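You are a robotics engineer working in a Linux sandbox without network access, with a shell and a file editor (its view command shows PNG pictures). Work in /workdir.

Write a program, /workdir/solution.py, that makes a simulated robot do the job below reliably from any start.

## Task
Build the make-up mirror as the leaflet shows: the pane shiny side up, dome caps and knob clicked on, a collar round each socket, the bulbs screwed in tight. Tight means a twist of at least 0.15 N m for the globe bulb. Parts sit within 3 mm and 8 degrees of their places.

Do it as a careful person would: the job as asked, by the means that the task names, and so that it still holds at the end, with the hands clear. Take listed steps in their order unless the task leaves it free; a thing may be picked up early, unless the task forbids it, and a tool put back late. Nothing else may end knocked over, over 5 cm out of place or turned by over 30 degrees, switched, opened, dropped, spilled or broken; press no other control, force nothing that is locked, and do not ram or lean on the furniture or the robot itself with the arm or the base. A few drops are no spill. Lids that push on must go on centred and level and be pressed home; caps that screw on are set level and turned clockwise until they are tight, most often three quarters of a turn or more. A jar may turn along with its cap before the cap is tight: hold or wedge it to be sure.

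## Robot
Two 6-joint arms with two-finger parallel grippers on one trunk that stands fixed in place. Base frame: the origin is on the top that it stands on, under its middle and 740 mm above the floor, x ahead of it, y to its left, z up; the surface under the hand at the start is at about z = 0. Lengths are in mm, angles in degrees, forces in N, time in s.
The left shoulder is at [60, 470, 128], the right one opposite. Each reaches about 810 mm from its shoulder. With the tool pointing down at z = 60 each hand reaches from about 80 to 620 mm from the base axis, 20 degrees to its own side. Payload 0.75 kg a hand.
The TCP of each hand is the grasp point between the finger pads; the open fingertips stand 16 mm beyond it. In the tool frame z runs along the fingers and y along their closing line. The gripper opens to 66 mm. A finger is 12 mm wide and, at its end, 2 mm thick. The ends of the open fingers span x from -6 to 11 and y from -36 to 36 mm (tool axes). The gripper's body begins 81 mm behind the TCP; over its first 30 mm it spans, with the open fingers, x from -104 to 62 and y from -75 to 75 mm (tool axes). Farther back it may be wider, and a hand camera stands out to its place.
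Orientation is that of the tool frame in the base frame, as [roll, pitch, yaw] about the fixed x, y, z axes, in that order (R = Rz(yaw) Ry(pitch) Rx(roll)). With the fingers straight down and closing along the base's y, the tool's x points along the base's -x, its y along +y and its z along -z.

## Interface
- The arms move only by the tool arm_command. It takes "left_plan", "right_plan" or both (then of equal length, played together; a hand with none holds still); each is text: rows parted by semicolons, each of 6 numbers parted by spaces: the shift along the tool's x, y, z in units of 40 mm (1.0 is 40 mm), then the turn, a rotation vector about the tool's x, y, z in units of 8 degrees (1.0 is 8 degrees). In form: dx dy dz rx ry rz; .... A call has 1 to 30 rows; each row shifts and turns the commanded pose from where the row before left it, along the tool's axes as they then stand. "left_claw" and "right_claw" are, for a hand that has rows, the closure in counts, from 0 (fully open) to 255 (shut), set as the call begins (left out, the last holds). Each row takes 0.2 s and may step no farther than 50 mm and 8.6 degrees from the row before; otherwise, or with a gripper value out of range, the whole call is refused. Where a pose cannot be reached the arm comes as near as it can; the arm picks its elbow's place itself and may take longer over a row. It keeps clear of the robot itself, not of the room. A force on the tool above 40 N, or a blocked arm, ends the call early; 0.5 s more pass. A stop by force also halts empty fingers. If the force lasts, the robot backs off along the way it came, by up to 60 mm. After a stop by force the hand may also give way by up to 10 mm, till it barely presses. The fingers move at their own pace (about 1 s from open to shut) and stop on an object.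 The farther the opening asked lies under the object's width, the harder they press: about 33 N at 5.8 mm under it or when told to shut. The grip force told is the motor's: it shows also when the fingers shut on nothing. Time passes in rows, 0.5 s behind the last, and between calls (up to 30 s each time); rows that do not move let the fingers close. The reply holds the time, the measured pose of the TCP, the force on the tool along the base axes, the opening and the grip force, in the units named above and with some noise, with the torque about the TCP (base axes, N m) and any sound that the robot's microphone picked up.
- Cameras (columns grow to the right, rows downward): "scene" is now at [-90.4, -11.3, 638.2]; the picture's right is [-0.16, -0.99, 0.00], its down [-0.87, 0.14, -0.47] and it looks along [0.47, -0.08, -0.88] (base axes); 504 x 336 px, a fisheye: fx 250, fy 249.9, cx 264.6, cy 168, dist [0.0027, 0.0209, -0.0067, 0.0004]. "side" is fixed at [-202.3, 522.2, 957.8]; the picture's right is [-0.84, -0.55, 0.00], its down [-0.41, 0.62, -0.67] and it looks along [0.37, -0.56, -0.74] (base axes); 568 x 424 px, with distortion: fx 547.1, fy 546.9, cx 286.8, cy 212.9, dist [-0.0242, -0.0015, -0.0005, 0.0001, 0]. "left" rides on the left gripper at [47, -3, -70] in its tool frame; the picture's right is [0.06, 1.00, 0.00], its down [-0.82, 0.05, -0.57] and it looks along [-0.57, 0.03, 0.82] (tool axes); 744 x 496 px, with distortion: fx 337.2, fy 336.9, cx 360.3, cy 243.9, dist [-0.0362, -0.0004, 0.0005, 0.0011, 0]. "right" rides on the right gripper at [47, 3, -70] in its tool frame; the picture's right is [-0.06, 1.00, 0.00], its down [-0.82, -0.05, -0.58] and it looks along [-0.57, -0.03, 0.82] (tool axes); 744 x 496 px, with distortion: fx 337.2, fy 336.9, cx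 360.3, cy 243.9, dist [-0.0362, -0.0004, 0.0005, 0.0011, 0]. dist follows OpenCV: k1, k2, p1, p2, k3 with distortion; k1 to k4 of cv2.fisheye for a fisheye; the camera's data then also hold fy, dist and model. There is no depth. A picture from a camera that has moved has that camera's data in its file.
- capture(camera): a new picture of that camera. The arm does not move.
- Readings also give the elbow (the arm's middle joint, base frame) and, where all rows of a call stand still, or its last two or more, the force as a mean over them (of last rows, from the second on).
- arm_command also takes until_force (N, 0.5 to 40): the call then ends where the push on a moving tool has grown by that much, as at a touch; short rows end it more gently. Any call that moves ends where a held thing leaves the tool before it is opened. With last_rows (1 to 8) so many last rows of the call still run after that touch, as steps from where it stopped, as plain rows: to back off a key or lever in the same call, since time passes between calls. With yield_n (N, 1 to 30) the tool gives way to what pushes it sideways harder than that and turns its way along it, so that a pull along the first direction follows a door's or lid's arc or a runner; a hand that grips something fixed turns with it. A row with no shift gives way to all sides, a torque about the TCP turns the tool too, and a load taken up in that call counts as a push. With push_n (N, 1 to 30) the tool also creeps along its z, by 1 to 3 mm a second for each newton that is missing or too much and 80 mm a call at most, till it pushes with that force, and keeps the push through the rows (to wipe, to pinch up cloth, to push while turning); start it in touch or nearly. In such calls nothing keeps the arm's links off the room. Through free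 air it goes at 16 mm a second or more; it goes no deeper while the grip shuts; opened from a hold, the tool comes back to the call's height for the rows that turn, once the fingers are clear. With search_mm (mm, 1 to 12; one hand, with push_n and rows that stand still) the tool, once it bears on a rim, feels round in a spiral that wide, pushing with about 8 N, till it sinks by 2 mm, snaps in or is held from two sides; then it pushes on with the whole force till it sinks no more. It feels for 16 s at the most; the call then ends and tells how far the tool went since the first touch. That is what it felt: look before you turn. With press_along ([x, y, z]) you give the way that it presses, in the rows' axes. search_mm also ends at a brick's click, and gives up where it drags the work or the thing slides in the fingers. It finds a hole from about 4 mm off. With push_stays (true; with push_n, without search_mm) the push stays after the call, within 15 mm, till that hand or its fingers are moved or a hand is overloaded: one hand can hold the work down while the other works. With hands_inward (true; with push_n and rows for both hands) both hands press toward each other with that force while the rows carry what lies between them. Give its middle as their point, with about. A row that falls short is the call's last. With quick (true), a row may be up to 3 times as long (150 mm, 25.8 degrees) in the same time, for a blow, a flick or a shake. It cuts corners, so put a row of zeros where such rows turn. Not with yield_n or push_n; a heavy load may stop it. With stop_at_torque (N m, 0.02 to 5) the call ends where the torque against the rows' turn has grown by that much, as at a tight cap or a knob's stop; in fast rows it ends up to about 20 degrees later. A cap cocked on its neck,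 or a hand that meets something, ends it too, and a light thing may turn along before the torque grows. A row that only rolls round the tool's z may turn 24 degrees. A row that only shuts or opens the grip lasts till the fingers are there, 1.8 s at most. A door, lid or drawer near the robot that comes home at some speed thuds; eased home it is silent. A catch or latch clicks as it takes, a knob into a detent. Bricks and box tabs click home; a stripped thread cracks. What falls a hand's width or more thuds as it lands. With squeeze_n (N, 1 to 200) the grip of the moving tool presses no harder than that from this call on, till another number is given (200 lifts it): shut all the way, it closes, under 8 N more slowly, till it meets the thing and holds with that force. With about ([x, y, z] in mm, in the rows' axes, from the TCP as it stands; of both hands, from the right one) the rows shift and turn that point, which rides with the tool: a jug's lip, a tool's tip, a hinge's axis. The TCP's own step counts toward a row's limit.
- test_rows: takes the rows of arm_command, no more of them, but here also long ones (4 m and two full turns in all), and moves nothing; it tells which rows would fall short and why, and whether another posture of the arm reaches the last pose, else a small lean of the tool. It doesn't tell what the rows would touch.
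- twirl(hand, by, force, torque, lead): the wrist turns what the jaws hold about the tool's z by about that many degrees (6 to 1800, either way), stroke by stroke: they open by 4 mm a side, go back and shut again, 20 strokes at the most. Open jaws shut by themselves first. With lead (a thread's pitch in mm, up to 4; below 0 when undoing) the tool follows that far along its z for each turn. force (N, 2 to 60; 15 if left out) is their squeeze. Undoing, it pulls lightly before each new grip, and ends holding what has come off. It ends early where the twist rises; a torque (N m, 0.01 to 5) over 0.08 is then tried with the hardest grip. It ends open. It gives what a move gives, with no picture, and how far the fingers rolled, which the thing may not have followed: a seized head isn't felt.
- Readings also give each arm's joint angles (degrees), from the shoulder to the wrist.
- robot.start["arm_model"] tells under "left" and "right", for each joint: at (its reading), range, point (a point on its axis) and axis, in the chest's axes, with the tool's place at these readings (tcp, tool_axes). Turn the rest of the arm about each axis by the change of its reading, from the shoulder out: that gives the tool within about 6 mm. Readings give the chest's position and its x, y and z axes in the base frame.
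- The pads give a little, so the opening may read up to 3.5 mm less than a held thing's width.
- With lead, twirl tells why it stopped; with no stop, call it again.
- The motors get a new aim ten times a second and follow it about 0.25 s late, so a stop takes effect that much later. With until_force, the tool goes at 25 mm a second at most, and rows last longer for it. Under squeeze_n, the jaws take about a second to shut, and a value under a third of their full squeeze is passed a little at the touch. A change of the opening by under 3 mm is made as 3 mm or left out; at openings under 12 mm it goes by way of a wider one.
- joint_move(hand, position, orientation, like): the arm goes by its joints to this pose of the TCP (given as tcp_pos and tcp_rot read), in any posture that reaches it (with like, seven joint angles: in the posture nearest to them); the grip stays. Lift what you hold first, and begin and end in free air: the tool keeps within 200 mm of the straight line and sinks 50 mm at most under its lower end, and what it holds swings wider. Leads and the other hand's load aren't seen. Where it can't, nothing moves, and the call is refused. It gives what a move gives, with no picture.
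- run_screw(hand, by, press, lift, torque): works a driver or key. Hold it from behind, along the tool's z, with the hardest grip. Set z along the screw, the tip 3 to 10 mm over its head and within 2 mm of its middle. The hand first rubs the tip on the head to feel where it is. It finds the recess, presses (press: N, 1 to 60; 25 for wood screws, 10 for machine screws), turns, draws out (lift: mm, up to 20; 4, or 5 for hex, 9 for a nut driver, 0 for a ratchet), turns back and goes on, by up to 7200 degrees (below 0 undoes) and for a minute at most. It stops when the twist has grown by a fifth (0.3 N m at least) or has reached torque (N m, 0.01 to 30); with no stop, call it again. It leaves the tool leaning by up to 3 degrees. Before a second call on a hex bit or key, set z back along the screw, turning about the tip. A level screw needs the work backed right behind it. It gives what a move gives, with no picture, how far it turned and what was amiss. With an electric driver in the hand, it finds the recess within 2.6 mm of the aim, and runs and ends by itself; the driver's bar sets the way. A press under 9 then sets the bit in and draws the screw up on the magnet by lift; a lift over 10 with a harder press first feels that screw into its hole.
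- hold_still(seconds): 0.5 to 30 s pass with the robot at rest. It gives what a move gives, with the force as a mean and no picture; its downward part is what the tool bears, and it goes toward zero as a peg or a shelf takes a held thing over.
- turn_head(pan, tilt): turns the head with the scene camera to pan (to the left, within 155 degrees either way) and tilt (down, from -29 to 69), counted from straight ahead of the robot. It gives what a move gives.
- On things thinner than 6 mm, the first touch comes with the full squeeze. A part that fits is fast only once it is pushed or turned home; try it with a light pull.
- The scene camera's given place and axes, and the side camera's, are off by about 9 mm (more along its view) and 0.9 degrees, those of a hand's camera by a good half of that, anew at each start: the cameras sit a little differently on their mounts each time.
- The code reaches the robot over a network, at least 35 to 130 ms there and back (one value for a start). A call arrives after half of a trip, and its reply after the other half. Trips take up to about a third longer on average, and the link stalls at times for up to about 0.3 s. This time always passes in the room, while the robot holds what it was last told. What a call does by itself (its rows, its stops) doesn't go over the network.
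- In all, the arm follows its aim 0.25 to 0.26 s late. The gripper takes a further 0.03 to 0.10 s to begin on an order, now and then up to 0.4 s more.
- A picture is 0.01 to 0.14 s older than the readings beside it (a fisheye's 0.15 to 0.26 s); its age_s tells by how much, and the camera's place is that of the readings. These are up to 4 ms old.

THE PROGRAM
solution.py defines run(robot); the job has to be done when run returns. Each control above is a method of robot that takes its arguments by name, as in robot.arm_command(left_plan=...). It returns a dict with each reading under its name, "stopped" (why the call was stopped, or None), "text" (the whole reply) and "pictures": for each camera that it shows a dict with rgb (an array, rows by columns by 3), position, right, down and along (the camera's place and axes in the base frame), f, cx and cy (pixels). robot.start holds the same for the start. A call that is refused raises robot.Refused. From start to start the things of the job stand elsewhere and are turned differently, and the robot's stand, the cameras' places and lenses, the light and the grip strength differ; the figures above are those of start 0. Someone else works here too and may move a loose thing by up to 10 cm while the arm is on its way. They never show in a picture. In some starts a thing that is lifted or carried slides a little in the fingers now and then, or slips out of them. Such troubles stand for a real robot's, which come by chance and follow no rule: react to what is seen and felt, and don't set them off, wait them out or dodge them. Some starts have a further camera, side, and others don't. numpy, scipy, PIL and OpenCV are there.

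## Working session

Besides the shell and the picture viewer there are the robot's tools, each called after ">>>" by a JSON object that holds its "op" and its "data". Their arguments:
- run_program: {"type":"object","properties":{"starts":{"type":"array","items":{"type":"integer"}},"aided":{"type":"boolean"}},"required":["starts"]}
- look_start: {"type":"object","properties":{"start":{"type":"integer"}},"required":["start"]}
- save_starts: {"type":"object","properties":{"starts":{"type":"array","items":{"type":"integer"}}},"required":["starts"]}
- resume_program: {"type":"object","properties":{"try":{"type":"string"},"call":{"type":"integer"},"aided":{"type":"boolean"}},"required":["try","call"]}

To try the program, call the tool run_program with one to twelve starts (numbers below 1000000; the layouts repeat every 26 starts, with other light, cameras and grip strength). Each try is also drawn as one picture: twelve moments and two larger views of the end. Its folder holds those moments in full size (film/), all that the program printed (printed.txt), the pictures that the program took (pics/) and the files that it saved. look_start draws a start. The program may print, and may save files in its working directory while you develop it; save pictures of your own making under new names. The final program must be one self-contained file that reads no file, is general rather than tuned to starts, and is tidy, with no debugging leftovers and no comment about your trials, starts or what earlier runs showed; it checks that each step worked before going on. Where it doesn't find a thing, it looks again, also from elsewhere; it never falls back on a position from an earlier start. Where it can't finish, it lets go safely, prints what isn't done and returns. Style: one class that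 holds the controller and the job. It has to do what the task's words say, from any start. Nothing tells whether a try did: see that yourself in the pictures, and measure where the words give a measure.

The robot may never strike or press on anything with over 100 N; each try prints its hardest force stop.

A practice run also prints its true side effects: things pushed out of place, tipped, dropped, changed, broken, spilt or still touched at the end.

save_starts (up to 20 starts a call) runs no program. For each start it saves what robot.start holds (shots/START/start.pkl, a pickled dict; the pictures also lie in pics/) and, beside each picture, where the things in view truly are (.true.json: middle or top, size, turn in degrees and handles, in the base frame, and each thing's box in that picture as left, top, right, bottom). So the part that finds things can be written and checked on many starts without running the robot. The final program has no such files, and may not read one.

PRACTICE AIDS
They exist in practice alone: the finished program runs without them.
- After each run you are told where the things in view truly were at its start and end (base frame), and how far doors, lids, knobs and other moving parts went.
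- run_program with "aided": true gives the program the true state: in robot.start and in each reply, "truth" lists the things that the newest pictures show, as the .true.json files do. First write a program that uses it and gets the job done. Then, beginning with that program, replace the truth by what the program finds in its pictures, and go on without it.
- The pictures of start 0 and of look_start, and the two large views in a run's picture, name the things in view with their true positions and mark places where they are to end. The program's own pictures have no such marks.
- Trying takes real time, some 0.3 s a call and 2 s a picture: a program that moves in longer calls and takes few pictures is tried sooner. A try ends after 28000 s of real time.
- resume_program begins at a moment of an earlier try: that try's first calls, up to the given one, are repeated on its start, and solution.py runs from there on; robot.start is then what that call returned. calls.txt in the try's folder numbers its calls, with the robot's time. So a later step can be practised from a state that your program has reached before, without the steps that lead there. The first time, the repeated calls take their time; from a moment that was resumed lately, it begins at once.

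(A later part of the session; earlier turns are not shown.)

```bash
cd /workdir; ls; wc -l src/*; cat build.py; ls exp; cat src/f_bulbs.py
```

```text
build.py
dev
exp
mirror.py
pics
runs
shots
solution.py
src
src_v1
src_v2
src_v3
start0
tmp
   347 src/a_geometry.py
   340 src/b_vision.py
   307 src/c_motion.py
   382 src/d_seeing.py
   492 src/e_parts.py
   104 src/f_bulbs.py
   201 src/g_pane.py
   129 src/z_job.py
  2302 total
import sys,glob
s=''.join(open(f).read() for f in sorted(glob.glob('/workdir/src/*.py')))
open('/workdir/mirror.py','w').write(s)
if sys.argv[1]!='final':
    s+='\n\n'+open('/workdir/dev/tail.py').read()+'\n'+open('/workdir/exp/%s.py'%sys.argv[1]).read()
open('/workdir/solution.py','w').write(s)
collars.py
drag.py
drops.py
full.py
ins.py
keep.py
pane.py
prep.py
probe.py
screw.py
search.py
shove.py
    # ---- Screwing the bulbs in ----

    def upright(self, arm, point):
        """Joint angles with the fingers round a globe at this point, leaning as little as the reach allows."""
        tools, leans = tool_poses(point, GLOBE_GRIP, range(0, 360, 15), np.arange(-20, 21))
        q = self.joints(arm, tools)
        leeway = self.leeway(arm, q)[:, :5].min(1)
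        q[~(leeway > 1)] = np.nan
        return q[np.where(leeway > 1, abs(leans) - leeway / 100, np.inf).argmin()]

    def screwing_stance(self, part):
        """The arm that can turn a bulb best, and the least and most roll of its wrist for a stroke.

        A leaning hand makes short strokes, over which the slope of its closing line hardly changes.
        """
        rolls, stances = np.arange(-160, 161, 10), []
        for arm in self.arms:
            q = np.c_[np.tile(self.upright(arm, self.seat_pose(part)[:3, 3])[:5], (len(rolls), 1)), rolls]
            free, tools = np.isfinite(self.crowding(arm, q, self.obstacles(skip=part), 58)), self.tool(arm, q)
            slope = np.degrees(tools[:, 2, 1])
            for i, j in itertools.combinations(range(len(rolls)), 2):
                if j - i > 4 and free[i:j + 1].all() and np.ptp(slope[i:j + 1]) < 4.5:
                    cost = 180 - lean_of(tools[0]) + 100 / (j - i) + max(55 - q[0, 2], 0) / 9 + self.effort(arm.q, q).min() / 4
                    stances.append(Record(cost=cost, arm=arm, least=rolls[i], most=rolls[j]))
        if not stances:
            raise RuntimeError("no hand has room to turn the bulb")
        return cheapest(stances)

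    def measure_globe(self, arm, part):
        """Where the globe of a bulb in a socket is; its height is recorded."""
        view = self.look(arm)
        frame = self.measure_frame(view)
        start = frame @ shift(*SOCKETS[part.seat], part.height)
        seen = best_fit([fit(view, body_traces, lifted(start, up), (2, 2, 4, 0, 0, 0), (10, 6, 3, 2, 2)) for up in (0, -4, -8, 4)])
        if seen.share < 0.5 or norm((seen.pose - start)[:2, 3]) > 12:
            self.look_for_bulb(arm, part)
            raise RuntimeError("the bulb is not seen to stand in its socket")
        part.height = carry(inv(frame), seen.pose[:3, 3])[2]
        return seen.pose[:3, 3]

    def look_for_bulb(self, arm, part):
        """See from farther off whether a bulb stands in its socket or has fallen; in doubt the socket counts as taken."""
        globe = self.seat_pose(part)[:3, 3]
        self.rise(arm, 40)
        view = self.look_at(arm, globe, 300)
        self.unfit(part)
        self.observe(view, True)
        if self.lacks(BULB) and sample(view.masks["white"], project(view, ring(12, globe))[None]).mean() > 0.5:
            self.fitted.append(part)

    def roll(self, arm, to, step, lead=0, **options):
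        turn = to - arm.q[5]
        count = int(abs(turn) / step) + 1
        return self.command(arm, np.tile((0, 0, lead * turn / 360 / 40 / count, 0, 0, turn / 8 / count), (count, 1)), **options)

    def tighten(self, arm):
        """Turn on in small steps; true once the bulb resists with the twist that makes it tight."""
        for _ in range(15):
            if arm.q[5] > arm.range[1, 5] - 3:
                break
            reply = self.command(arm, np.array([(0, 0, 0, 0, 0, 1.5 / 8)] + [np.zeros(6)] * 2))
            if -self.tool(arm)[:3, 2] @ reply[arm.name + "_ft_torque"] > TIGHT:
                return True
        return False

    def grip_globe(self, arm, squeeze):
        self.set_fingers(arm, 0, squeeze_n=squeeze)
        self.set_fingers(arm, 0)
        return self.holds(arm, 2 * BULB.radius)

    def screw_in(self, part):
        """Take a bulb that stands in its socket from above, and turn it stroke by stroke until it is tight.

        One that has jammed before it was home is turned back first.
        """
        stance = self.screwing_stance(part)
        arm, first = stance.arm, stance.most if part.tries else stance.least

        def around(globe):
            return np.r_[self.upright(arm, globe)[:5], first]

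        self.park(self.other(arm))
        self.travel(arm, around(self.seat_pose(part)[:3, 3] + (0, 0, HOVER)), OPEN_WIDTH)
        self.settle(arm, self.tool(arm, around(self.measure_globe(arm, part) + (0, 0, 12))), GLOBE_GRIP, 2.5, 4)
        self.settle(arm, self.tool(arm, around(self.measure_globe(arm, part))), GLOBE_GRIP, 0.6, 1.5, BEARING_DOWN)
        if part.tries and self.grip_globe(arm, 25):
            self.roll(arm, stance.least, 12, THREAD_PITCH)
        tight, squeeze = False, 12
        for _ in range(int(1500 / (stance.most - stance.least)) + 2):
            if not self.grip_globe(arm, squeeze):
                break
            if self.roll(arm, stance.most, 12, THREAD_PITCH, stop_at_torque=0.15)["stopped"]:
                tight, squeeze = self.tighten(arm), squeeze + 8
            self.set_fingers(arm, 56)
            if tight:
                break
            self.roll(arm, stance.least, 23)
        self.rise(arm, 30, OPEN_WIDTH)
        self.measure_globe(arm, part)
        self.rise(arm, 25)
        part.done, part.tries = tight and part.height < BULB.seated + 2.5, part.tries + tight
        if not part.done:
            raise RuntimeError("the bulb is not yet screwed home")
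```

```bash
cd /workdir; cat src/e_parts.py
```

```text
    # ---- Choosing grasps ----

    def best(self, arm, tools, blocks, width, back=(0, 0, 0), up=0, near=None):
        """Costs of tool poses that are reached from a pose `back` along the tool and `up`."""
        q, before = self.joints(arm, tools), self.joints(arm, lifted(tools @ shift(*back), up))
        leeway = self.leeway(arm, q)
        q[~(np.minimum(leeway, self.leeway(arm, before)) > 1).all(1) | (abs(q - before).max(1) > 50)] = np.nan
        cost = self.crowding(arm, q, blocks, width)
        before[~np.isfinite(cost)] = np.nan
        cost += self.crowding(arm, before, blocks, width) / 2 + self.unease(tools)
        strain = np.maximum(8 - leeway, 0) @ (1, 1, 1, 1, 2, 1) / 4 + abs(q[:, 3]) / 60
        strain += np.maximum(55 - q[:, 2], 0) / 9 + np.maximum(41 - q[:, 2], 0) / 2
        return np.nan_to_num(cost + strain, nan=np.inf, posinf=np.inf) + self.effort(arm.q if near is None else near, q) / 4

    @staticmethod
    def grasp_poses(part, width, cramped):
        """Tool poses that hold a part between the fingertips, and the tilt of each; more of them where it is cramped."""
        kind, upright, facing = part.kind, part.pose[2, 2], bearing(part.pose[:3, 2])
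        headings, tilts = facing + np.arange(0, 360, 5 if cramped else 10), np.arange(-56, 57, 8)
        if kind is BULB:
            return tool_poses(part.pose[:3, 3], (3.8, 0, 7), headings, tilts, (0, -15, 15, -30, 30) if cramped else (0,))
        if abs(upright) < 0.85:
            middle = carry(part.pose, (0, 0, 9.5))
            headings = facing + np.add.outer((0, 90, 180, 270), (0, -12, 12, -24, 24) if cramped else (0, -15, 15)).ravel()
            tools, tilts = tool_poses(middle, (3.8, 0, 11.7), headings, tilts, (0, -12, 12, -22, 22) if cramped else (0,))
            tools[:, 2, 3] += np.maximum(middle[2] - kind.radius + 1.5 - fingers_lowest(tools, width), 0)
            return tools, tilts
        foot = carry(part.pose, (0, 0, kind.height * (upright < 0)))
        tools, tilts = tool_poses(foot, (3.8, 0, 11.7), headings, tilts, (0, -10, 10) if cramped else (0,))
        tools[:, 2, 3] += foot[2] + (3 if kind is COLLAR or cramped else 4.5) - fingers_lowest(tools, width)
        return tools, tilts

    def grasps(self, arm, part, to_fit, cramped=False):
        """The best grasp at each tilt, as records of cost, tool pose, opening and the part's pose in the tool."""
        kind = part.kind
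        width = min(2 * kind.radius + (20 if not cramped else 9 if abs(part.pose[2, 2]) > 0.85 else 11), OPEN_WIDTH)
        tools, tilts = self.grasp_poses(part, width, cramped)
        base = -(inv(tools) @ part.pose)[:, :3, 2]
        blocks, extra, askew = self.obstacles(skip=part), abs(tilts) / (12 if kind is COLLAR else 25), abs(base[:, 1])
        if kind is BULB:
            blocks += part_blocks(BULB, part.pose)[1:]
            slant = np.degrees(np.arctan2(base[:, 0], base[:, 2]))
            extra = np.where(askew < (0.55 if cramped else 0.35), extra, np.inf)
            if to_fit or lean_of(part.pose) < 30:
                extra = np.where((slant > 26) & (slant < 60) & (askew < 0.35), abs(slant - 38) / 8 + 8 * askew, np.inf)
        else:
            extra += np.where(askew < 0.7, 4 * askew, 2 + 4 * np.sqrt(1 - np.minimum(askew, 1) ** 2))
            extra[to_fit & ((base[:, 2] < 0.45) | (askew > 0.7))] = np.inf
        cost = np.full(len(tools), np.inf)
        tried = np.isfinite(extra)
        if tried.any():
            cost[tried] = extra[tried] + self.best(arm, tools[tried], blocks, width, (0, 0, -HOVER))
            cost[np.isnan(self.joints(arm, lifted(tools, 25))).any(1)] = np.inf
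        picks = [np.where(tilts == tilt, cost, np.inf).argmin() for tilt in set(tilts[np.isfinite(cost)])]
        return sorted((Record(arm=arm, part=part, cost=cost[i], tool=tools[i], width=width,
                              grip=squared(kind, inv(tools[i]) @ part.pose)) for i in picks), key=lambda grasp: grasp.cost)

    def open_seats(self, kind):
        return [seat for seat in range(len(kind.seats))
                if not any(part.kind is kind and part.seat == seat for part in self.fitted)]

    def insertion(self, arm, part, grip, near=None):
        """The best open seat and the tool pose with the part in it; None if the arm reaches none with this grip."""
        if grip[2, 2] > -0.45:
            return None
        kind, blocks, places = part.kind, self.obstacles(skip=part), []
        edge_on = 0 if kind is BULB else 40 * max(-grip[0, 2] - 0.55, 0)  # a low camera measures part and seat badly
        strays = [obstacle for other in self.loose if other is not part for obstacle in part_blocks(other.kind, other.pose)]
        for seat in self.open_seats(kind):
            point = self.on_frame(kind.seats[seat], kind.seated + THREAD_LENGTH * (kind is BULB))
            if not strays or distance_to(strays, point[None])[0] > kind.radius + 1:
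                tools = placements(grip, point, 0)
                cost = self.best(arm, tools, blocks, 2 * kind.radius + 10, up=kind.entry - kind.seated + 20, near=near)
                places.append(Record(cost=cost.min() + edge_on, tool=tools[cost.argmin()], seat=seat))
        return cheapest(places)

    def direct_plan(self, arm, part, limit=np.inf):
        """The best grasp from which the same arm can fit the part; None if there is none under the limit."""
        best = None
        for grasp in self.grasps(arm, part, True)[:8]:
            if grasp.cost < limit:
                place = self.insertion(arm, part, grasp.grip, self.joints(arm, grasp.tool))
                if place and grasp.cost + place.cost < limit:
                    limit = grasp.cost + place.cost
                    best = Record(cost=limit, grasp=grasp, lay=None)
        return best

    @staticmethod
    def resting_leans(kind, grip):
        """How a part can be laid down from a grip, best first: bulbs lying, others upright, on their side or their top."""
        if kind is BULB:
            return [LYING_LEAN]
        return [0, 90] if grip[2, 2] < -0.62 else [90, 180]

    def resting_places(self, arm, part, lean):
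        """Free places on the table where this arm may lay a part, for itself or the other arm to fit it from there."""
        kind, blocks, places = part.kind, self.obstacles(skip=part), []
        spots = np.array([(x, y, 8) for x in range(90, 600, 20) for y in range(-600, 601, 20)], float)
        room = distance_to(blocks, spots) - kind.radius
        usual = tool_poses(np.zeros(3), (3.8, 0, 7 if kind is BULB else 19.5), [0], (32, 44, 56) if kind is BULB else (0, 20, 40))[0]
        takers = [taker for taker in self.arms if any(self.insertion(taker, part, inv(tool)) for tool in usual)]
        for taker in takers or [arm]:
            reach = np.array([norm(spots[:, :2] - each.base[:2, 3], axis=1) for each in (arm, taker)])
            awkward = np.maximum(reach - 480, 0).sum(0) / 80 + np.maximum(300 - reach, 0).sum(0) / 40 + 30 / np.maximum(room, 1)
            awkward += norm(spots - self.frame[:3, 3], axis=1) / 1000
            awkward[room < 16] = np.inf
            for _ in range(7):
                if np.isfinite(awkward.min()):
                    spot = spots[awkward.argmin()]
                    awkward[norm(spots - spot, axis=1) < 55] = np.inf
                    outward = bearing(spot - taker.base[:3, 3])
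                    height = {0: 0, 180: kind.height}.get(lean, kind.radius)
                    for turn in range(90, 271, 20) if lean % 180 else (0,):
                        M = pose(spin(2, outward + turn) @ spin(1, lean), (spot[0], spot[1], height))
                        if kind is not BULB or distance_to(blocks, carry(M, [(0, 0, -32), (0, 0, -55)])).min() > 24:
                            places.append(Record(arm=taker, kind=kind, pose=M, onward=None))
        return places

    def onward_cost(self, place):
        """What it takes to fit a part from a resting place, at once or after laying it down once more."""
        plan = self.direct_plan(place.arm, place)
        if plan:
            return plan.cost
        return DEAD_END - 2 * min(len(self.grasps(place.arm, place, False)), 10)

    def laying(self, arm, part, grip, places, near=None, steeper=0):
        """The best tool pose in which to lay a held part down at one of these places, with what fitting costs from there.

        steeper: by so much a bulb stands up on its base when it is let go.
        """
        blocks, lays = self.obstacles(skip=part), []
        for place in places:
            lean = lean_of(place.pose) - steeper
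            tools = placements(grip, place.pose[:3, 3], lean)
            if 1 < lean < 179:
                turn = bearing(place.pose[:3, 2]) - bearing(tools[0, :3, :3] @ grip[:3, 2])
                tools = placements(grip, place.pose[:3, 3], lean, [turn])
            width = 2 * part.kind.radius + 10
            drop = max(1.5 - fingers_lowest(tools[0], width), 0.8 * BULB_LENGTH * np.radians(steeper))
            cost = self.best(arm, lifted(tools, drop), blocks, width, up=40, near=near) + drop ** 2 / 8
            lays.append(Record(cost=cost.min(), tool=lifted(tools[cost.argmin()], drop), place=place))
        lays = sorted((lay for lay in lays if np.isfinite(lay.cost)), key=lambda lay: lay.cost)
        known, self.loose = self.loose, [other for other in self.loose if other is not part]
        for lay in lays:
            if lay.place.onward is None:
                lay.place.onward = self.onward_cost(lay.place)
            lay.cost += lay.place.onward
        self.loose = known
        return cheapest(lays)

    def relay_plan(self, parts, cramped):
        """The best way to move a part to where an arm can take it and fit it."""
        plans, places = [], {}
        for part in parts:
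            for arm in self.arms:
                for grasp in self.grasps(arm, part, False, cramped)[:6 if part.pose[2, 2] > 0.85 else 15]:
                    for lean in self.resting_leans(part.kind, grasp.grip)[:1 + cramped]:
                        if grasp.cost + RELAY_COST < min((plan.cost for plan in plans), default=np.inf):
                            key = arm.name, lean
                            places[key] = places.get(key) or self.resting_places(arm, part, lean)
                            lay = self.laying(arm, part, grasp.grip, places[key], self.joints(arm, grasp.tool))
                            if lay:
                                plans.append(Record(cost=grasp.cost + lay.cost + RELAY_COST, grasp=grasp, lay=lay))
        return cheapest(plans)

    def plan(self, kind):
        """Which part of a kind to take next and how, and where to lay it down if it has to change hands or grips.

        Parts on or beside the frame come first, since what is fitted later would be in the way of taking them.
        None if no part can be taken where it lies.
        """
        parts = self.lying_about(kind)
        if not parts:
            raise RuntimeError("a %s is not to be found" % kind.name)
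        away = distance_to([block(self.frame, FRAME_HALF, 200)], np.array([part.pose[:3, 3] for part in parts]))
        for reach in 0, 90 if kind is BULB else 0, np.inf:
            group, best = [part for part, distance in zip(parts, away) if distance < reach], None
            for part, arm in itertools.product(group, self.arms):
                best = self.direct_plan(arm, part, best.cost if best else np.inf) or best
            if best is None or best.cost > RELAY_COST + 6:
                best = cheapest([plan for plan in (best, self.relay_plan(group, False)) if plan])
            best = best or self.relay_plan(group, True)
            if best and (best.cost < 16 or reach == np.inf):
                return best
        return None

    def hooks(self, arm, part):
        """Tool poses with one tip of the open fingers in an upright collar."""
        blocks, hooks = self.obstacles(skip=part), []
        mouth = carry(part.pose, (0, 0, COLLAR.height - HOOK_DEPTH))
        for side, short, (x, tilts) in itertools.product((-1, 1), (0, 5), ((8.8, range(65)), (-1, range(-52, 0, 2)))):
            tip = np.array([x, side * (OPEN_WIDTH / 2 + 7), 15.5 + short])
            tools, tilts = tool_poses(mouth, tip, range(0, 360, 2), tilts)
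            cost = self.best(arm, tools, blocks, OPEN_WIDTH, up=30) + abs(tilts) / 12 + short
            hooks += [Record(arm=arm, tip=tip, tool=tools[i], width=OPEN_WIDTH, slack=8, cost=cost[i])
                      for i in np.argsort(cost)[:3] if cost[i] < np.inf]
        return hooks

    def shoves(self, arm, part, direction):
        """Tool poses with the fingertips low behind a part, best side by side and a little apart."""
        kind, middle, tip, shoves = part.kind, self.middle(part), np.array([3.8, 0, 13.5]), []
        for width, slack in itertools.product((kind.radius, 0), (7, 14, 45)):
            behind = middle - (kind.radius + 5 + slack) * direction
            tools, tilts = tool_poses(behind, tip, bearing(direction) + np.arange(0, 360, 30), range(-56, 57, 8))
            tools[:, 2, 3] += middle[2] - kind.radius * 0.7 - fingers_lowest(tools, width)
            cost = self.best(arm, tools, self.obstacles(), width, up=40) + abs(tilts) / 25 + slack / 20
            cost += 4 * abs(tools[:, :3, 1] @ direction) if width else 3
            cost[tools[:, :3, 2] @ direction < -0.4] = np.inf
            shoves += [Record(arm=arm, tip=tip, tool=tools[i], width=width, slack=slack, cost=cost[i])
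                       for i in np.argsort(cost)[:5] if cost[i] < np.inf]
        return shoves

    def drag_plans(self, part, length):
        """Ways to pull or push a part this far, to where it can be taken."""
        kind, blocks, plans = part.kind, self.obstacles(skip=part), []
        hooks = [hook for arm in self.arms if kind is COLLAR and lean_of(part.pose) < 15 for hook in self.hooks(arm, part)]
        for direction in ring(1, (0, 0, 0), 12) @ self.frame[:3, :3].T:
            way = np.outer(np.linspace(0.2, 1, 5), direction)
            moved = Record(kind=kind, pose=pose(at=length * direction) @ part.pose)
            free = distance_to(blocks, self.middle(part) + length * way).min() > 0.6 * kind.radius
            grasp = cheapest(grasp for arm in self.arms if free for grasp in self.grasps(arm, moved, False, True))
            starts = hooks + [shove for arm in self.arms for shove in self.shoves(arm, part, direction)] if grasp else []
            for start in starts:
                plan = Record(**vars(start), part=part, moved=moved, way=(length + start.slack) * direction)
                tools = pose(at=(length + start.slack) * way) @ start.tool
                plan.cost += self.best(start.arm, tools, blocks, start.width, up=30).max() + grasp.cost
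                plan.cost += 6 * max(direction @ -start.tool[:3, 2], 0)  # a tip that is drawn backward may ride up
                plans.append(plan)
        return plans

    # ---- Handling the small parts ----

    def track(self, view, kind, starts, spread, pivot=None):
        """The best fit of a part from several starts, trying no more once one fits well."""
        tries = []
        for start in starts:
            tries.append(self.fit_part(view, kind, start, spread, pivot))
            if tries[-1].share > 0.8:
                break
        return best_fit(tries)

    def find_again(self, view, part):
        """The record of a loose part, renewed from a close view."""
        kind, part.doubt = part.kind, np.inf
        self.observe(view)
        for new in self.loose:
            if new.kind is kind and new.doubt < 500 and norm((new.pose - part.pose)[:3, 3]) < 25:
                return new
        if any(other is part for other in self.loose):
            starts = [pose(at=step * view.pose[:3, 1]) @ part.pose for step in (0, 3, -3)]
            seen = self.fit_bulb(view, part.pose[:3, 3]) if kind is BULB else self.track(view, kind, starts, (4, 4, 2, 5, 5, 0))
            if seen.share > 0.6 and seen.whole > 0.4:
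                part.pose, part.doubt = seen.pose, 500
                return part
        self.forget(part)
        raise RuntimeError("the %s is no longer where it was" % kind.name)

    def close_in(self, plan, start, width):
        """Look at a plan's part from this pose near it; gives the part and the plan's tool pose as they are then.

        The tool pose is None if the part lies otherwise than the plan had it.
        """
        arm, planned = plan.arm, plan.part.pose
        self.park(self.other(arm))
        self.travel(arm, self.joints(arm, start), width)
        part = self.find_again(self.look(arm), plan.part)
        tool = pose(at=(part.pose - planned)[:3, 3]) @ plan.tool
        crowding = self.crowding(arm, self.joints(arm, tool[None]), self.obstacles(skip=part), width, margin=0)[0]
        return part, tool if crowding < np.inf and part.pose[:3, 2] @ planned[:3, 2] > np.cos(np.radians(9)) else None

    def drag_out(self, parts):
        """Pull or push one of these parts, which no grasp reaches, into the open."""
        for length in 47, 100, 160:
            plan = cheapest(plan for part in parts for plan in self.drag_plans(part, length))
            if plan:
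                break
        else:
            raise RuntimeError("no way is found to take a %s and fit it" % parts[0].kind.name)
        arm, part, tool, hooked = plan.arm, plan.part, plan.tool, plan.width == OPEN_WIDTH
        if hooked:
            part, tool = self.close_in(plan, lifted(tool, 30), plan.width)
        else:
            self.park(self.other(arm))
            self.travel(arm, self.joints(arm, lifted(tool, 40)), plan.width)
        if tool is not None:
            self.settle(arm, lifted(tool, 12), plan.tip, 2, 3)
            self.settle(arm, lifted(tool, 2), plan.tip, 2, 1.5)
            if hooked:
                self.press(arm, 1.5, 6)
            self.glide(arm, pose(at=plan.way) @ self.tool(arm), pace=0.15)
            self.rise(arm, 40)
            part.pose, part.doubt = plan.moved.pose, 1000
            self.glance(arm, self.middle(part), 260)

    def pick(self, grasp):
        """Look at the part from close by, take it and lift it; false if it lies otherwise than the plan had it."""
        arm, kind, width = grasp.arm, grasp.part.kind, grasp.width
        part, tool = self.close_in(grasp, grasp.tool @ shift(0, 0, -HOVER), width)
        if tool is None:
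            return False
        point = carry(inv(tool), part.pose[:3, 3])
        self.settle(arm, tool @ shift(0, 0, -20), point, 2.5, 4)
        self.settle(arm, tool, point, 1.3)
        held = Record(kind=kind, grip=squared(kind, inv(self.tool(arm)) @ part.pose), origin=part.pose, tries=0)
        self.set_fingers(arm, 0, squeeze_n=FULL_SQUEEZE)
        self.forget(part)
        if not self.holds(arm, span(kind, held.grip)):
            closed_to = arm.width
            self.set_fingers(arm, width)
            raise RuntimeError("the fingers closed to %.0f mm, not on the %s" % (closed_to, kind.name))
        arm.held = held
        self.rise(arm, 55)
        return True

    @staticmethod
    def holds(arm, size=None):
        """Whether the fingers have stopped on a thing of this size, or else on what the hand is taken to hold."""
        size = size or span(arm.held.kind, arm.held.grip)
        return abs(arm.width - size + 1.5) < min(size / 2, 4.5)

    def measure_grip(self, arm, view):
        """Find how the held part lies in the fingers now; gives the pieces of its body."""
        kind = arm.held.kind
        if not self.holds(arm):
            raise RuntimeError("the %s has slipped out" % kind.name)
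        start = view.tool @ arm.held.grip
        pivot = pose(view.tool[:3, :3], centre(kind, start))
        slides = [(0, 0, 0), (0, 0, 4), (4, 0, 0), (-4, 0, 0), (0, 12, 0), (0, -12, 0), (0, 0, -4), (0, 0, 8)]
        slides += [(0, turn, 0) for turn in (25, -25, 40, -40, 60, -60)]
        starts = [pivot @ pose(spin(1, turn), (x, 0, z)) @ inv(pivot) @ start for x, turn, z in slides]
        spread = (3, 0.7, 3, 6, 10, 6) if kind is BULB else (2, 0.5, 2, 1, 4, 0)
        seen = self.righted(view, self.track(view, kind, starts, spread, pivot), spread, pivot)
        if seen.share < 0.5:
            raise RuntimeError("the %s is not seen well in the fingers" % kind.name)
        arm.held.grip = inv(view.tool) @ seen.pose
        return self.bodies(view, kind, seen.pose)

    def aim(self, arm, place):
        """Measure both the frame and the grip over a seat, and give the tool pose with the part at the seat's entry."""
        kind, view = arm.held.kind, self.look(arm)
        frame = self.measure_frame(view, self.measure_grip(arm, view))
        R = turn_onto(place.tool[:3, :3] @ arm.held.grip[:3, 2], frame[:3, 2]) @ place.tool[:3, :3]
        return pose(R, carry(frame, np.r_[kind.seats[place.seat], kind.entry]) - R @ arm.held.grip[:3, 3])

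    def let_go(self, arm):
        self.set_fingers(arm, 2 * arm.held.kind.radius + 12)
        arm.held = None
        self.rise(arm, HOVER)

    def click(self, arm, point):
        """Push down harder and harder until a snap is heard, and let up again.

        Each joint is led by just what it gives, so that the tool neither leans nor pushes sideways.
        """
        leads = forward(arm.q - np.outer(CLICK_FORCES, joint_give(arm.q + arm.offset, point)))[0]
        lowest, step = carry(self.tool(arm), point)[2] - 6, 0
        while not self.snapped and step + 1 < len(leads) and carry(self.tool(arm), point)[2] > lowest:
            if self.command(arm, rows_between(leads[step:step + 2]) + [np.zeros(6)] * 2)["stopped"]:
                return
            step += 1
        self.command(arm, rows_between(leads[step::-1]) + [np.zeros(6)])

    def hover(self, arm, tool):
        """Joint angles with the held part over its seat, drawn back so that it hides as little of the seat as may be."""
        kind, grip = arm.held.kind, arm.held.grip
        above = lifted(tool, kind.entry + 20 - (tool @ grip)[2, 3])
        back = -unit(above[:3, 0] * (1, 1, 0)) * kind.radius * (kind is not BULB)
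        q = self.joints(arm, pose(at=np.outer((1, 0.5, 0), back)) @ above)
        free = np.isfinite(self.crowding(arm, q, self.obstacles(), arm.width))
        return q[free.argmax() if free.any() else -1]

    def insert(self, arm, place):
        """Feel the held part into its seat and let go of it; caps and the knob are pressed until they click.

        A part that has turned in the fingers is kept for a new plan.
        """
        kind = arm.held.kind
        bottom, clicks = kind.seated + THREAD_LENGTH * (kind is BULB), kind is CAP or kind is KNOB
        self.travel(arm, self.hover(arm, place.tool))
        entry = self.aim(arm, place)
        turn = norm(untwist(inv(entry) @ self.tool(arm))[3:])
        if turn > 10:
            return
        if turn > 4:
            self.travel(arm, self.hover(arm, entry))
            entry = self.aim(arm, place)

        def offset():
            return (self.load_pose(arm) - entry @ arm.held.grip)[:3, 3]

        def sinks(force, rows, **options):
            self.press(arm, force, rows, **options)
            if bottom + 3 < kind.entry + offset()[2] < kind.entry - 2.5:
                self.press(arm, 4, 12)
            return kind.entry + offset()[2] < kind.engaged

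        self.snapped = False
        for aside in PECKS:
            aimed = pose(at=aside) @ entry
            self.glide(arm, lifted(aimed, 9))
            self.settle(arm, lifted(aimed, 1.8), arm.held.grip[:3, 3], 0.5, 1)
            self.glide(arm, lifted(aimed, -2), pace=0.05)
            if sinks(3, 8):
                break
        else:
            sinks(4, 5, search_mm=4)
        entered = kind.entry + offset()[2] < kind.engaged and norm(offset()[:2]) < (5 if clicks else 9)
        if entered and clicks:
            self.click(arm, arm.held.grip[:3, 3])
        if not self.snapped and (not entered or clicks and norm(offset()[:2]) > 4):
            raise RuntimeError("the %s does not enter its seat" % kind.name)
        part = self.note_fitted(kind, place.seat, bottom)
        part.done = clicks and self.snapped
        self.let_go(arm)
        if kind is not BULB and not part.done:
            self.inspect(arm, self.look(arm), part)

    def inspect(self, arm, view, part):
        """See how a part lies that was left at its seat. It is done, or gets pressed home, or counts as loose again."""
        kind = part.kind
        frame = self.measure_frame(view, self.bodies(view, kind, self.seat_pose(part)))
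        home = frame @ shift(*kind.seats[part.seat], kind.seated)
        seen = best_fit([fit(view, lambda v, M: body_traces(v, M, kind), lifted(home, up), (0.5, 0.5, 2, 1, 1, 0), (6, 4, 3, 2))
                         for up in (0, 3, 6)])
        off = carry(inv(home), seen.pose[:3, 3]) if seen.share > 0.6 and seen.count > 15 else np.full(3, np.inf)
        part.tries += 1
        if norm(off[:2]) < 2.5 and lean_of(seen.pose) < 6:
            if off[2] < 2.5 and (kind is COLLAR or part.tries > 2):
                part.done = True
                return
            if kind is not COLLAR and off[2] < kind.engaged - kind.seated + 1 and part.tries < 3:
                return self.push_home(arm, part, carry(home, (0, 0, off[2] + kind.height)))
        leans = [pose(spin(2, yaw) @ spin(1, lean)) for lean in (15, 30) for yaw in range(0, 360, 45)]
        starts = [lifted(home, up) @ shift(0, 0, 8) @ M @ shift(0, 0, -8) for M in [np.eye(4)] + leans
                  for up in np.linspace(0, kind.entry - kind.seated, 3)]
        seen = self.track(view, kind, starts, (3, 3, 3, 6, 6, 0))
        if seen.share > 0.65 and seen.whole > 0.4:
            self.loose.append(Record(kind=kind, pose=seen.pose, doubt=500))
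        elif part.tries < 4 and overlap(view, home, kind, (view.masks[kind.colour] - 0.3) * (view.hidden == 0)) >= 0:
            raise RuntimeError("it is not clear whether the %s is home" % kind.name)
        self.unfit(part)
        raise RuntimeError("the %s is not home in its seat" % kind.name)

    def note_fitted(self, kind, seat, height):
        self.fitted.append(Record(kind=kind, seat=seat, height=height, done=False, tries=0))
        return self.fitted[-1]

    def unfit(self, part):
        self.fitted = [other for other in self.fitted if other is not part]

    def push_home(self, arm, part, top):
        """Press on the top of a cap or the knob with the shut fingertips."""
        tip = FINGER_CORNERS.mean(0)
        tools, tilts = tool_poses(top + (0, 0, 3), tip, range(0, 360, 15), range(-24, 37, 6))
        cost = self.best(arm, tools, self.obstacles(skip=part), 0, up=20) + abs(tilts) / 6
        if cost.min() == np.inf:
            raise RuntimeError("the %s cannot be pressed from above" % part.kind.name)
        tool = tools[cost.argmin()]
        lowest = min(FINGER_CORNERS * (1, 0, 1), key=lambda corner: tool[2, :3] @ corner)
        tool = tool @ pose(at=tip - lowest)
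        self.snapped = False
        self.travel(arm, self.joints(arm, lifted(tool, 20)), 0)
        self.settle(arm, tool, lowest, 0.7, 1.5)
        self.press(arm, 3, 4)
        self.click(arm, lowest)
        part.done = self.snapped
        self.rise(arm, 30)

    def laying_held(self, arm, places):
        for steeper in (0, 14, 28) if arm.held.kind is BULB else (0,):
            lay = self.laying(arm, arm.held, arm.held.grip, places, steeper=steeper)
            if lay:
                return lay
        return None

    def lay_down(self, arm, lay):
        """Set the held part down on the table, once the place is seen to be free and the grip to be fit for it."""
        kind, target = arm.held.kind, lay.place.pose
        self.travel(arm, self.joints(arm, lifted(lay.tool, 40)))
        view = self.look(arm)
        self.observe(self.hiding(view, self.measure_grip(arm, view), 6))
        lay = self.laying_held(arm, [lay.place])
        if lay is None or distance_to(self.obstacles(), target[None, :3, 3])[0] < kind.radius + 6:
            raise RuntimeError("the %s cannot be laid down here" % kind.name)
        self.travel(arm, self.joints(arm, lifted(lay.tool, 25)))
        self.settle(arm, lifted(lay.tool, 7), arm.held.grip[:3, 3], 3, 2)
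        self.press(arm, 1.5, 6)
        laid = pose(target[:3, :3], np.r_[self.load_pose(arm)[:2, 3], target[2, 3]])
        self.loose.append(Record(kind=kind, pose=laid, doubt=1000))
        self.let_go(arm)
        self.observe(self.look(arm))
```

```bash
cd /workdir; cat src/a_geometry.py | sed -n 1,140p; cat src/z_job.py
```

```text
"""Builds the make-up mirror: pane, dome caps, knob, socket collars and bulbs, in the leaflet's order.

The arms' readings are some degrees off, so each arm first calibrates itself on pictures of the mirror frame.
Things are then located by fitting their outlines to the hand cameras' pictures, before each grasp and again
in the hand. Poses are 4 x 4 matrices in the base frame; lengths are in mm and angles in degrees.
"""
import itertools
from types import SimpleNamespace as Record

import cv2
import numpy as np
from numpy.linalg import inv, norm

# ---- The things of the job. Round parts have their origin on their axis, with z up when they are fitted. ----

BOARD_TOP, BORDER_TOP, STANDOFF_TOP, SOCKET_TOP, PIN_TOP, SHAFT_TOP, RACK_TOP, REST_TOP = 32, 35, 48, 50, 62, 47, 24, 30
FRAME_HALF, BOARD_HALF, BORDER_WIDTH = np.array([175, 130]), np.array([163, 118]), 10.6
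PANE_HALF, PANE_THICKNESS, RACK_HALF = np.array([85, 90]), 5, np.array([65, 105])
LEAFLET_HALF_WIDTH, LEAFLET_LEAN, LEAFLET_TOP = 210, np.tan(np.radians(30)), 290
HOLES = np.array([(x, y) for x in (-66, 66) for y in (-71, 71)])
PANE_SEAT = np.array([0, 18])
STUDS, SHAFT = HOLES + PANE_SEAT, np.array([0, -98])
SOCKETS = np.array([(x, y) for x in (-130, 130) for y in (80, 0, -80)])
RACK_HOLES = np.array([(x, y) for x in (-37, 37) for y in (-74, 0, 74)])
REST_PIECES = [(-40, (6, 55), REST_TOP), (40, (6, 55), REST_TOP), (0, (34, 30), 5)]  # middle along x, half sizes, top
COLLAR_BORE = 11.9
LYING_LEAN, THREAD_PITCH, THREAD_LENGTH = 74, 2.8, 8.4
TIGHT = 0.3  # N m as read: the 0.15 that is asked, the wrist's friction and a margin
BULB_LENGTH = 57.5  # from the middle of the globe to the end of the base

# Heights of the origin: entry, where the part meets its seat; engaged, where it cannot fall off; seated, at the end.
# outline: convex pieces as (radius, height) rings.
CAP = Record(name="dome cap", colour="gold", radius=9, height=16, seats=STUDS, entry=PIN_TOP, engaged=58, seated=53,
             outline=[[(9, 0), (9, 10.8), (7.4, 13), (4, 16)]])
KNOB = Record(name="knob", colour="dark", radius=12, height=18, seats=[SHAFT], entry=SHAFT_TOP, engaged=43, seated=35,
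              outline=[[(12, 0), (12, 17), (11, 18)]])
COLLAR = Record(name="collar", colour="gold", radius=18, height=16, seats=SOCKETS, entry=SOCKET_TOP, engaged=43.5,
                seated=BOARD_TOP, outline=[[(18, 0), (18, 16)]])
BULB = Record(name="bulb", colour="white", radius=22.5, height=22.5, seats=SOCKETS, entry=SOCKET_TOP + BULB_LENGTH,
              engaged=103.5, seated=91,
              outline=[[(18.1, -13.8), (13.7, -27.9)], [(13.7, -27.9), (12.8, -38.4), (11.1, -42.1)],
                       [(6.5, -42.1), (6.5, -BULB_LENGTH)]])
KINDS = (CAP, KNOB, COLLAR, BULB)

# ---- The robot. Joints: waist, shoulder, elbow, forearm roll, wrist pitch, wrist roll. ----

UPPER_ARM, FOREARM, HAND = np.array([59.55, 0, 300]), 300, 199.8
STRAIGHTEST_ELBOW = 27
JOINT_RANGE = np.array([(-76.5, -70, STRAIGHTEST_ELBOW - 6, -170, 11, -172), (62, 67, 159, 170, 124, 172)])  # left arm
JOINT_STIFFNESS = np.array([43, 265, 227, 10.4, 37, 10.4])  # N m for a radian
MIRRORED = np.array([-1, 1, 1, -1, 1, -1])
OPEN_WIDTH = 66
FULL_SQUEEZE = 200
RELAY_COST = 3  # what laying a part down on the way adds to the cost of a plan
DEAD_END = 40  # the cost of a place from which no arm can take a part
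GLOBE_GRIP = np.array([0, 0, 4])  # the point of the tool that lies at a globe's middle while it is turned
HOOK_DEPTH = 4.5  # how far a fingertip dips into a collar to drag it
BEARING_DOWN = (0, 0.4, 0, 0, 0, 0)  # a lead of the shoulder that keeps a resting hand from creeping upward
HOVER = 45  # how far short of a grasp the last look is taken
CLICK_FORCES = (0, 5, 8, 11, 14, 17, 20)  # N on top of the light push that has seated a part
PECKS = [(r * np.cos(2.4 * i), r * np.sin(2.4 * i), 0)  # where a part is tried, round the middle of its seat
         for i, r in enumerate((0, 0, 0.9, 0.9, 0.9, 1.2, 1.2, 1.4, 1.4))]
FINGER_CORNERS = np.array([(8.8, -33.1, 15.7), (-0.95, -32.7, 14.7), (8.8, 33.1, 15.7), (-0.95, 32.7, 14.7)])
# Cuts through a finger, from its tip: z, least and most x, inner and outer face beyond half the opening.
FINGER_CUTS = [(15.7, -1, 9, 0, 2), (-22, -12, 15, 2.2, 20), (-35, -16, 16, 3, 24), (-38, -17, 24.5, 3, 26),
               (-50, -20, 29, 3.5, 30), (-72, -24, 30, 3, 31)]
# Balls (x, y, z, radius) that cover a finger, with y beyond half the opening, and the rest of the gripper.
FINGER_BALLS = np.array([(1, 1, 13.5, 2.2), (7, 1, 13.5, 2.2), (0, 2, 6, 4), (7, 2, 6, 4), (3, 4, -4, 7.5),
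                         (2, 6, -16, 11), (1, 11, -33, 17), (3, 14, -60, 25)])
BODY_BALLS = np.array([(x, y, -95, 21) for x in (-17, 10) for y in (-60, -30, 0, 30, 60)]
                      + [(52, 0, -79, 17), (35, 0, -92, 14), (-45, 0, -130, 22), (-82, 0, -124, 34),
                         (-5, 0, -135, 38), (0, 0, -200, 40)])


# ---- Geometry ----

def spin(axis, angle):
    """Rotation matrices about a coordinate axis."""
    angle = np.radians(angle)
    i, j = (axis + 1) % 3, (axis + 2) % 3
    R = np.zeros(np.shape(angle) + (3, 3))
    R[..., axis, axis] = 1
    R[..., i, i] = R[..., j, j] = np.cos(angle)
    R[..., j, i], R[..., i, j] = np.sin(angle), -np.sin(angle)
    return R


def pose(R=np.eye(3), at=(0, 0, 0)):
    R, at = np.asarray(R, float), np.asarray(at, float)
    M = np.zeros(np.broadcast_shapes(R.shape[:-2], at.shape[:-1]) + (4, 4))
    M[..., :3, :3], M[..., :3, 3], M[..., 3, 3] = R, at, 1
    return M


def shift(x, y, z):
    return pose(at=(x, y, z))


def lifted(M, height):
    return shift(0, 0, height) @ M


def carry(M, points):
    """Points (or one point) of a body, given the body's pose or poses."""
    points = np.asarray(points, float)
    if points.ndim == 1:
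        return M[..., :3, :3] @ points + M[..., :3, 3]
    return points @ np.swapaxes(M[..., :3, :3], -1, -2) + M[..., None, :3, 3]


def twist(v):
    """The pose of a shift and a rotation vector."""
    return pose(cv2.Rodrigues(np.radians(np.asarray(v[3:], float)))[0], v[:3])


def untwist(M):
    w = np.stack([M[..., 2, 1] - M[..., 1, 2], M[..., 0, 2] - M[..., 2, 0], M[..., 1, 0] - M[..., 0, 1]], -1) / 2
    sine = norm(w, axis=-1) + 1e-12
    angle = np.degrees(np.arctan2(sine, (M[..., 0, 0] + M[..., 1, 1] + M[..., 2, 2] - 1) / 2))
    return np.concatenate([M[..., :3, 3], w * (angle / sine)[..., None]], -1)


def unit(v):
    return v / (norm(v, axis=-1, keepdims=True) + 1e-12)


def bearing(v):
    return np.degrees(np.arctan2(v[..., 1], v[..., 0]))


def lean_of(M):
    """The angle between a pose's z axis and the vertical."""
    return np.degrees(np.arccos(np.clip(M[..., 2, 2], -1, 1)))


def flat(M, height=0):
    return pose(spin(2, bearing(M[:3, 0])), (M[0, 3], M[1, 3], height))


def tool_turn(heading, tilt, slope=0):
    # ---- The job ----

    def prepare(self):
        """Find the large things, calibrate both arms and look the table over."""
        for arm in self.arms:
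            self.park(arm)
        if not self.left.calibrated:
            self.find_large_things()
        for arm in self.arms:
            if not arm.calibrated:
                self.calibrate(arm)
                if self.rack is not None and arm is self.nearest_arm(self.rack[:3, 3]):
                    self.glance(arm, self.rack[:3, 3], 330)
                self.survey(arm)
                self.park(arm)

    def search(self, places, everywhere):
        """Look for missing parts at these places, and then over the whole table, each time from other sides."""
        turn = (90, -90, 0)[self.searches % 3]
        for place in places:
            arm = self.nearest_arm(place)
            if self.missing():
                self.glance(arm, place, 330, True, turn if everywhere else None)
        for arm in self.arms if everywhere else []:
            self.survey(arm, True, turn)
        self.searches += everywhere

    def frame_places(self):
        return [self.on_frame((x, 0), BOARD_TOP) for x in (-110, 110)]

    def unfinished(self, kind):
        return len(kind.seats) - sum(part.kind is kind and part.done for part in self.fitted)

    def fit_next(self, kind):
        """Take one step toward fitting all parts of a kind."""
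        arm, lay = self.holder(), None
        if arm is None:
            for part in self.fitted:
                if not part.done:
                    return self.finish(part)
            if not self.lying_about(kind) and self.searches < 6:
                self.search(self.frame_places(), True)
            self.look_closer([part for part in self.lying_about(kind)
                              if kind is not BULB and lean_of(part.pose) > 30 and part.doubt > 280])
            plan = self.plan(kind)
            if plan is None:
                self.look_closer(self.lying_about(kind))
                plan = self.plan(kind)
            if plan is None:
                return self.drag_out(self.lying_about(kind))
            arm, lay = plan.grasp.arm, plan.lay
            if not self.pick(plan.grasp):
                return
        arm.held.tries += 1
        place = None if lay or arm.held.tries > 4 else self.insertion(arm, arm.held, arm.held.grip)
        if place:
            self.insert(arm, place)
        else:
            self.lay_down(arm, lay or self.place_to_lay(arm))

    def finish(self, part):
        if part.kind is BULB:
            return self.screw_in(part)
        point = self.seat_pose(part)[:3, 3]
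        arm = self.nearest_arm(point)
        self.park(self.other(arm))
        self.inspect(arm, self.look_at(arm, point, 190, (60, 50, 70, 40)), part)

    def place_to_lay(self, arm):
        held = arm.held
        for lean in self.resting_leans(held.kind, held.grip):
            lay = self.laying_held(arm, self.resting_places(arm, held, lean))
            if lay:
                return lay
        raise RuntimeError("no place is found to lay the %s down" % held.kind.name)

    def put_away(self):
        arm = self.holder()
        if arm.held.kind is None:
            self.return_pane(arm)
        else:
            self.lay_down(arm, self.place_to_lay(arm))

    def recover(self):
        """After a trouble: get clear, see what is still held, find the frame if it has moved, and look for what is lost."""
        arm = self.busy
        places = [self.tool(arm)[:3, 3]]
        if arm.held and not self.holds(arm):
            places.append(arm.held.origin[:3, 3])
            arm.held = None
        if places[0][2] < 200:
            self.rise(arm, 40)
        if self.frame_in_doubt:
            self.find_frame_again(self.other(self.holder()) if self.holder() else self.nearest_arm(self.frame[:3, 3]))
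        if self.holder() is None and self.right.calibrated:
            self.search([place * (1, 1, 0) for place in places] + self.frame_places(), False)

    def attempt(self, step):
        """Run a step. If it goes wrong, say so and keep later plans away from where the hand was."""
        try:
            step()
            return True
        except (RuntimeError, self.robot.Refused) as trouble:
            print(trouble)
            self.shunned.append(self.tool(self.busy))
            return False

    def persist(self, step, done, tries):
        """Repeat a step until it is done; false if that takes too many tries."""
        for _ in range(tries):
            if not done() and not self.attempt(step):
                self.attempt(self.recover)
        return done()

    def build(self):
        going = self.persist(self.prepare, lambda: self.right.calibrated, 4)
        going = going and self.persist(self.fit_pane, lambda: self.pane_fitted, 14)
        for kind in KINDS:
            going = going and self.persist(lambda: self.fit_next(kind), lambda: not self.unfinished(kind), 5 * len(kind.seats) + 12)
        self.persist(self.put_away, lambda: self.holder() is None, 3)
        for arm in self.arms:
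            self.attempt(lambda: self.park(arm))
        left = ["the pane"] * (not self.pane_fitted) + ["%d %s" % (self.unfinished(kind), kind.name) for kind in KINDS
                                                        if self.unfinished(kind)]
        print("Not fitted: " + ", ".join(left) if left else "The mirror is built.")


def run(robot):
    MirrorBuilder(robot).build()
```

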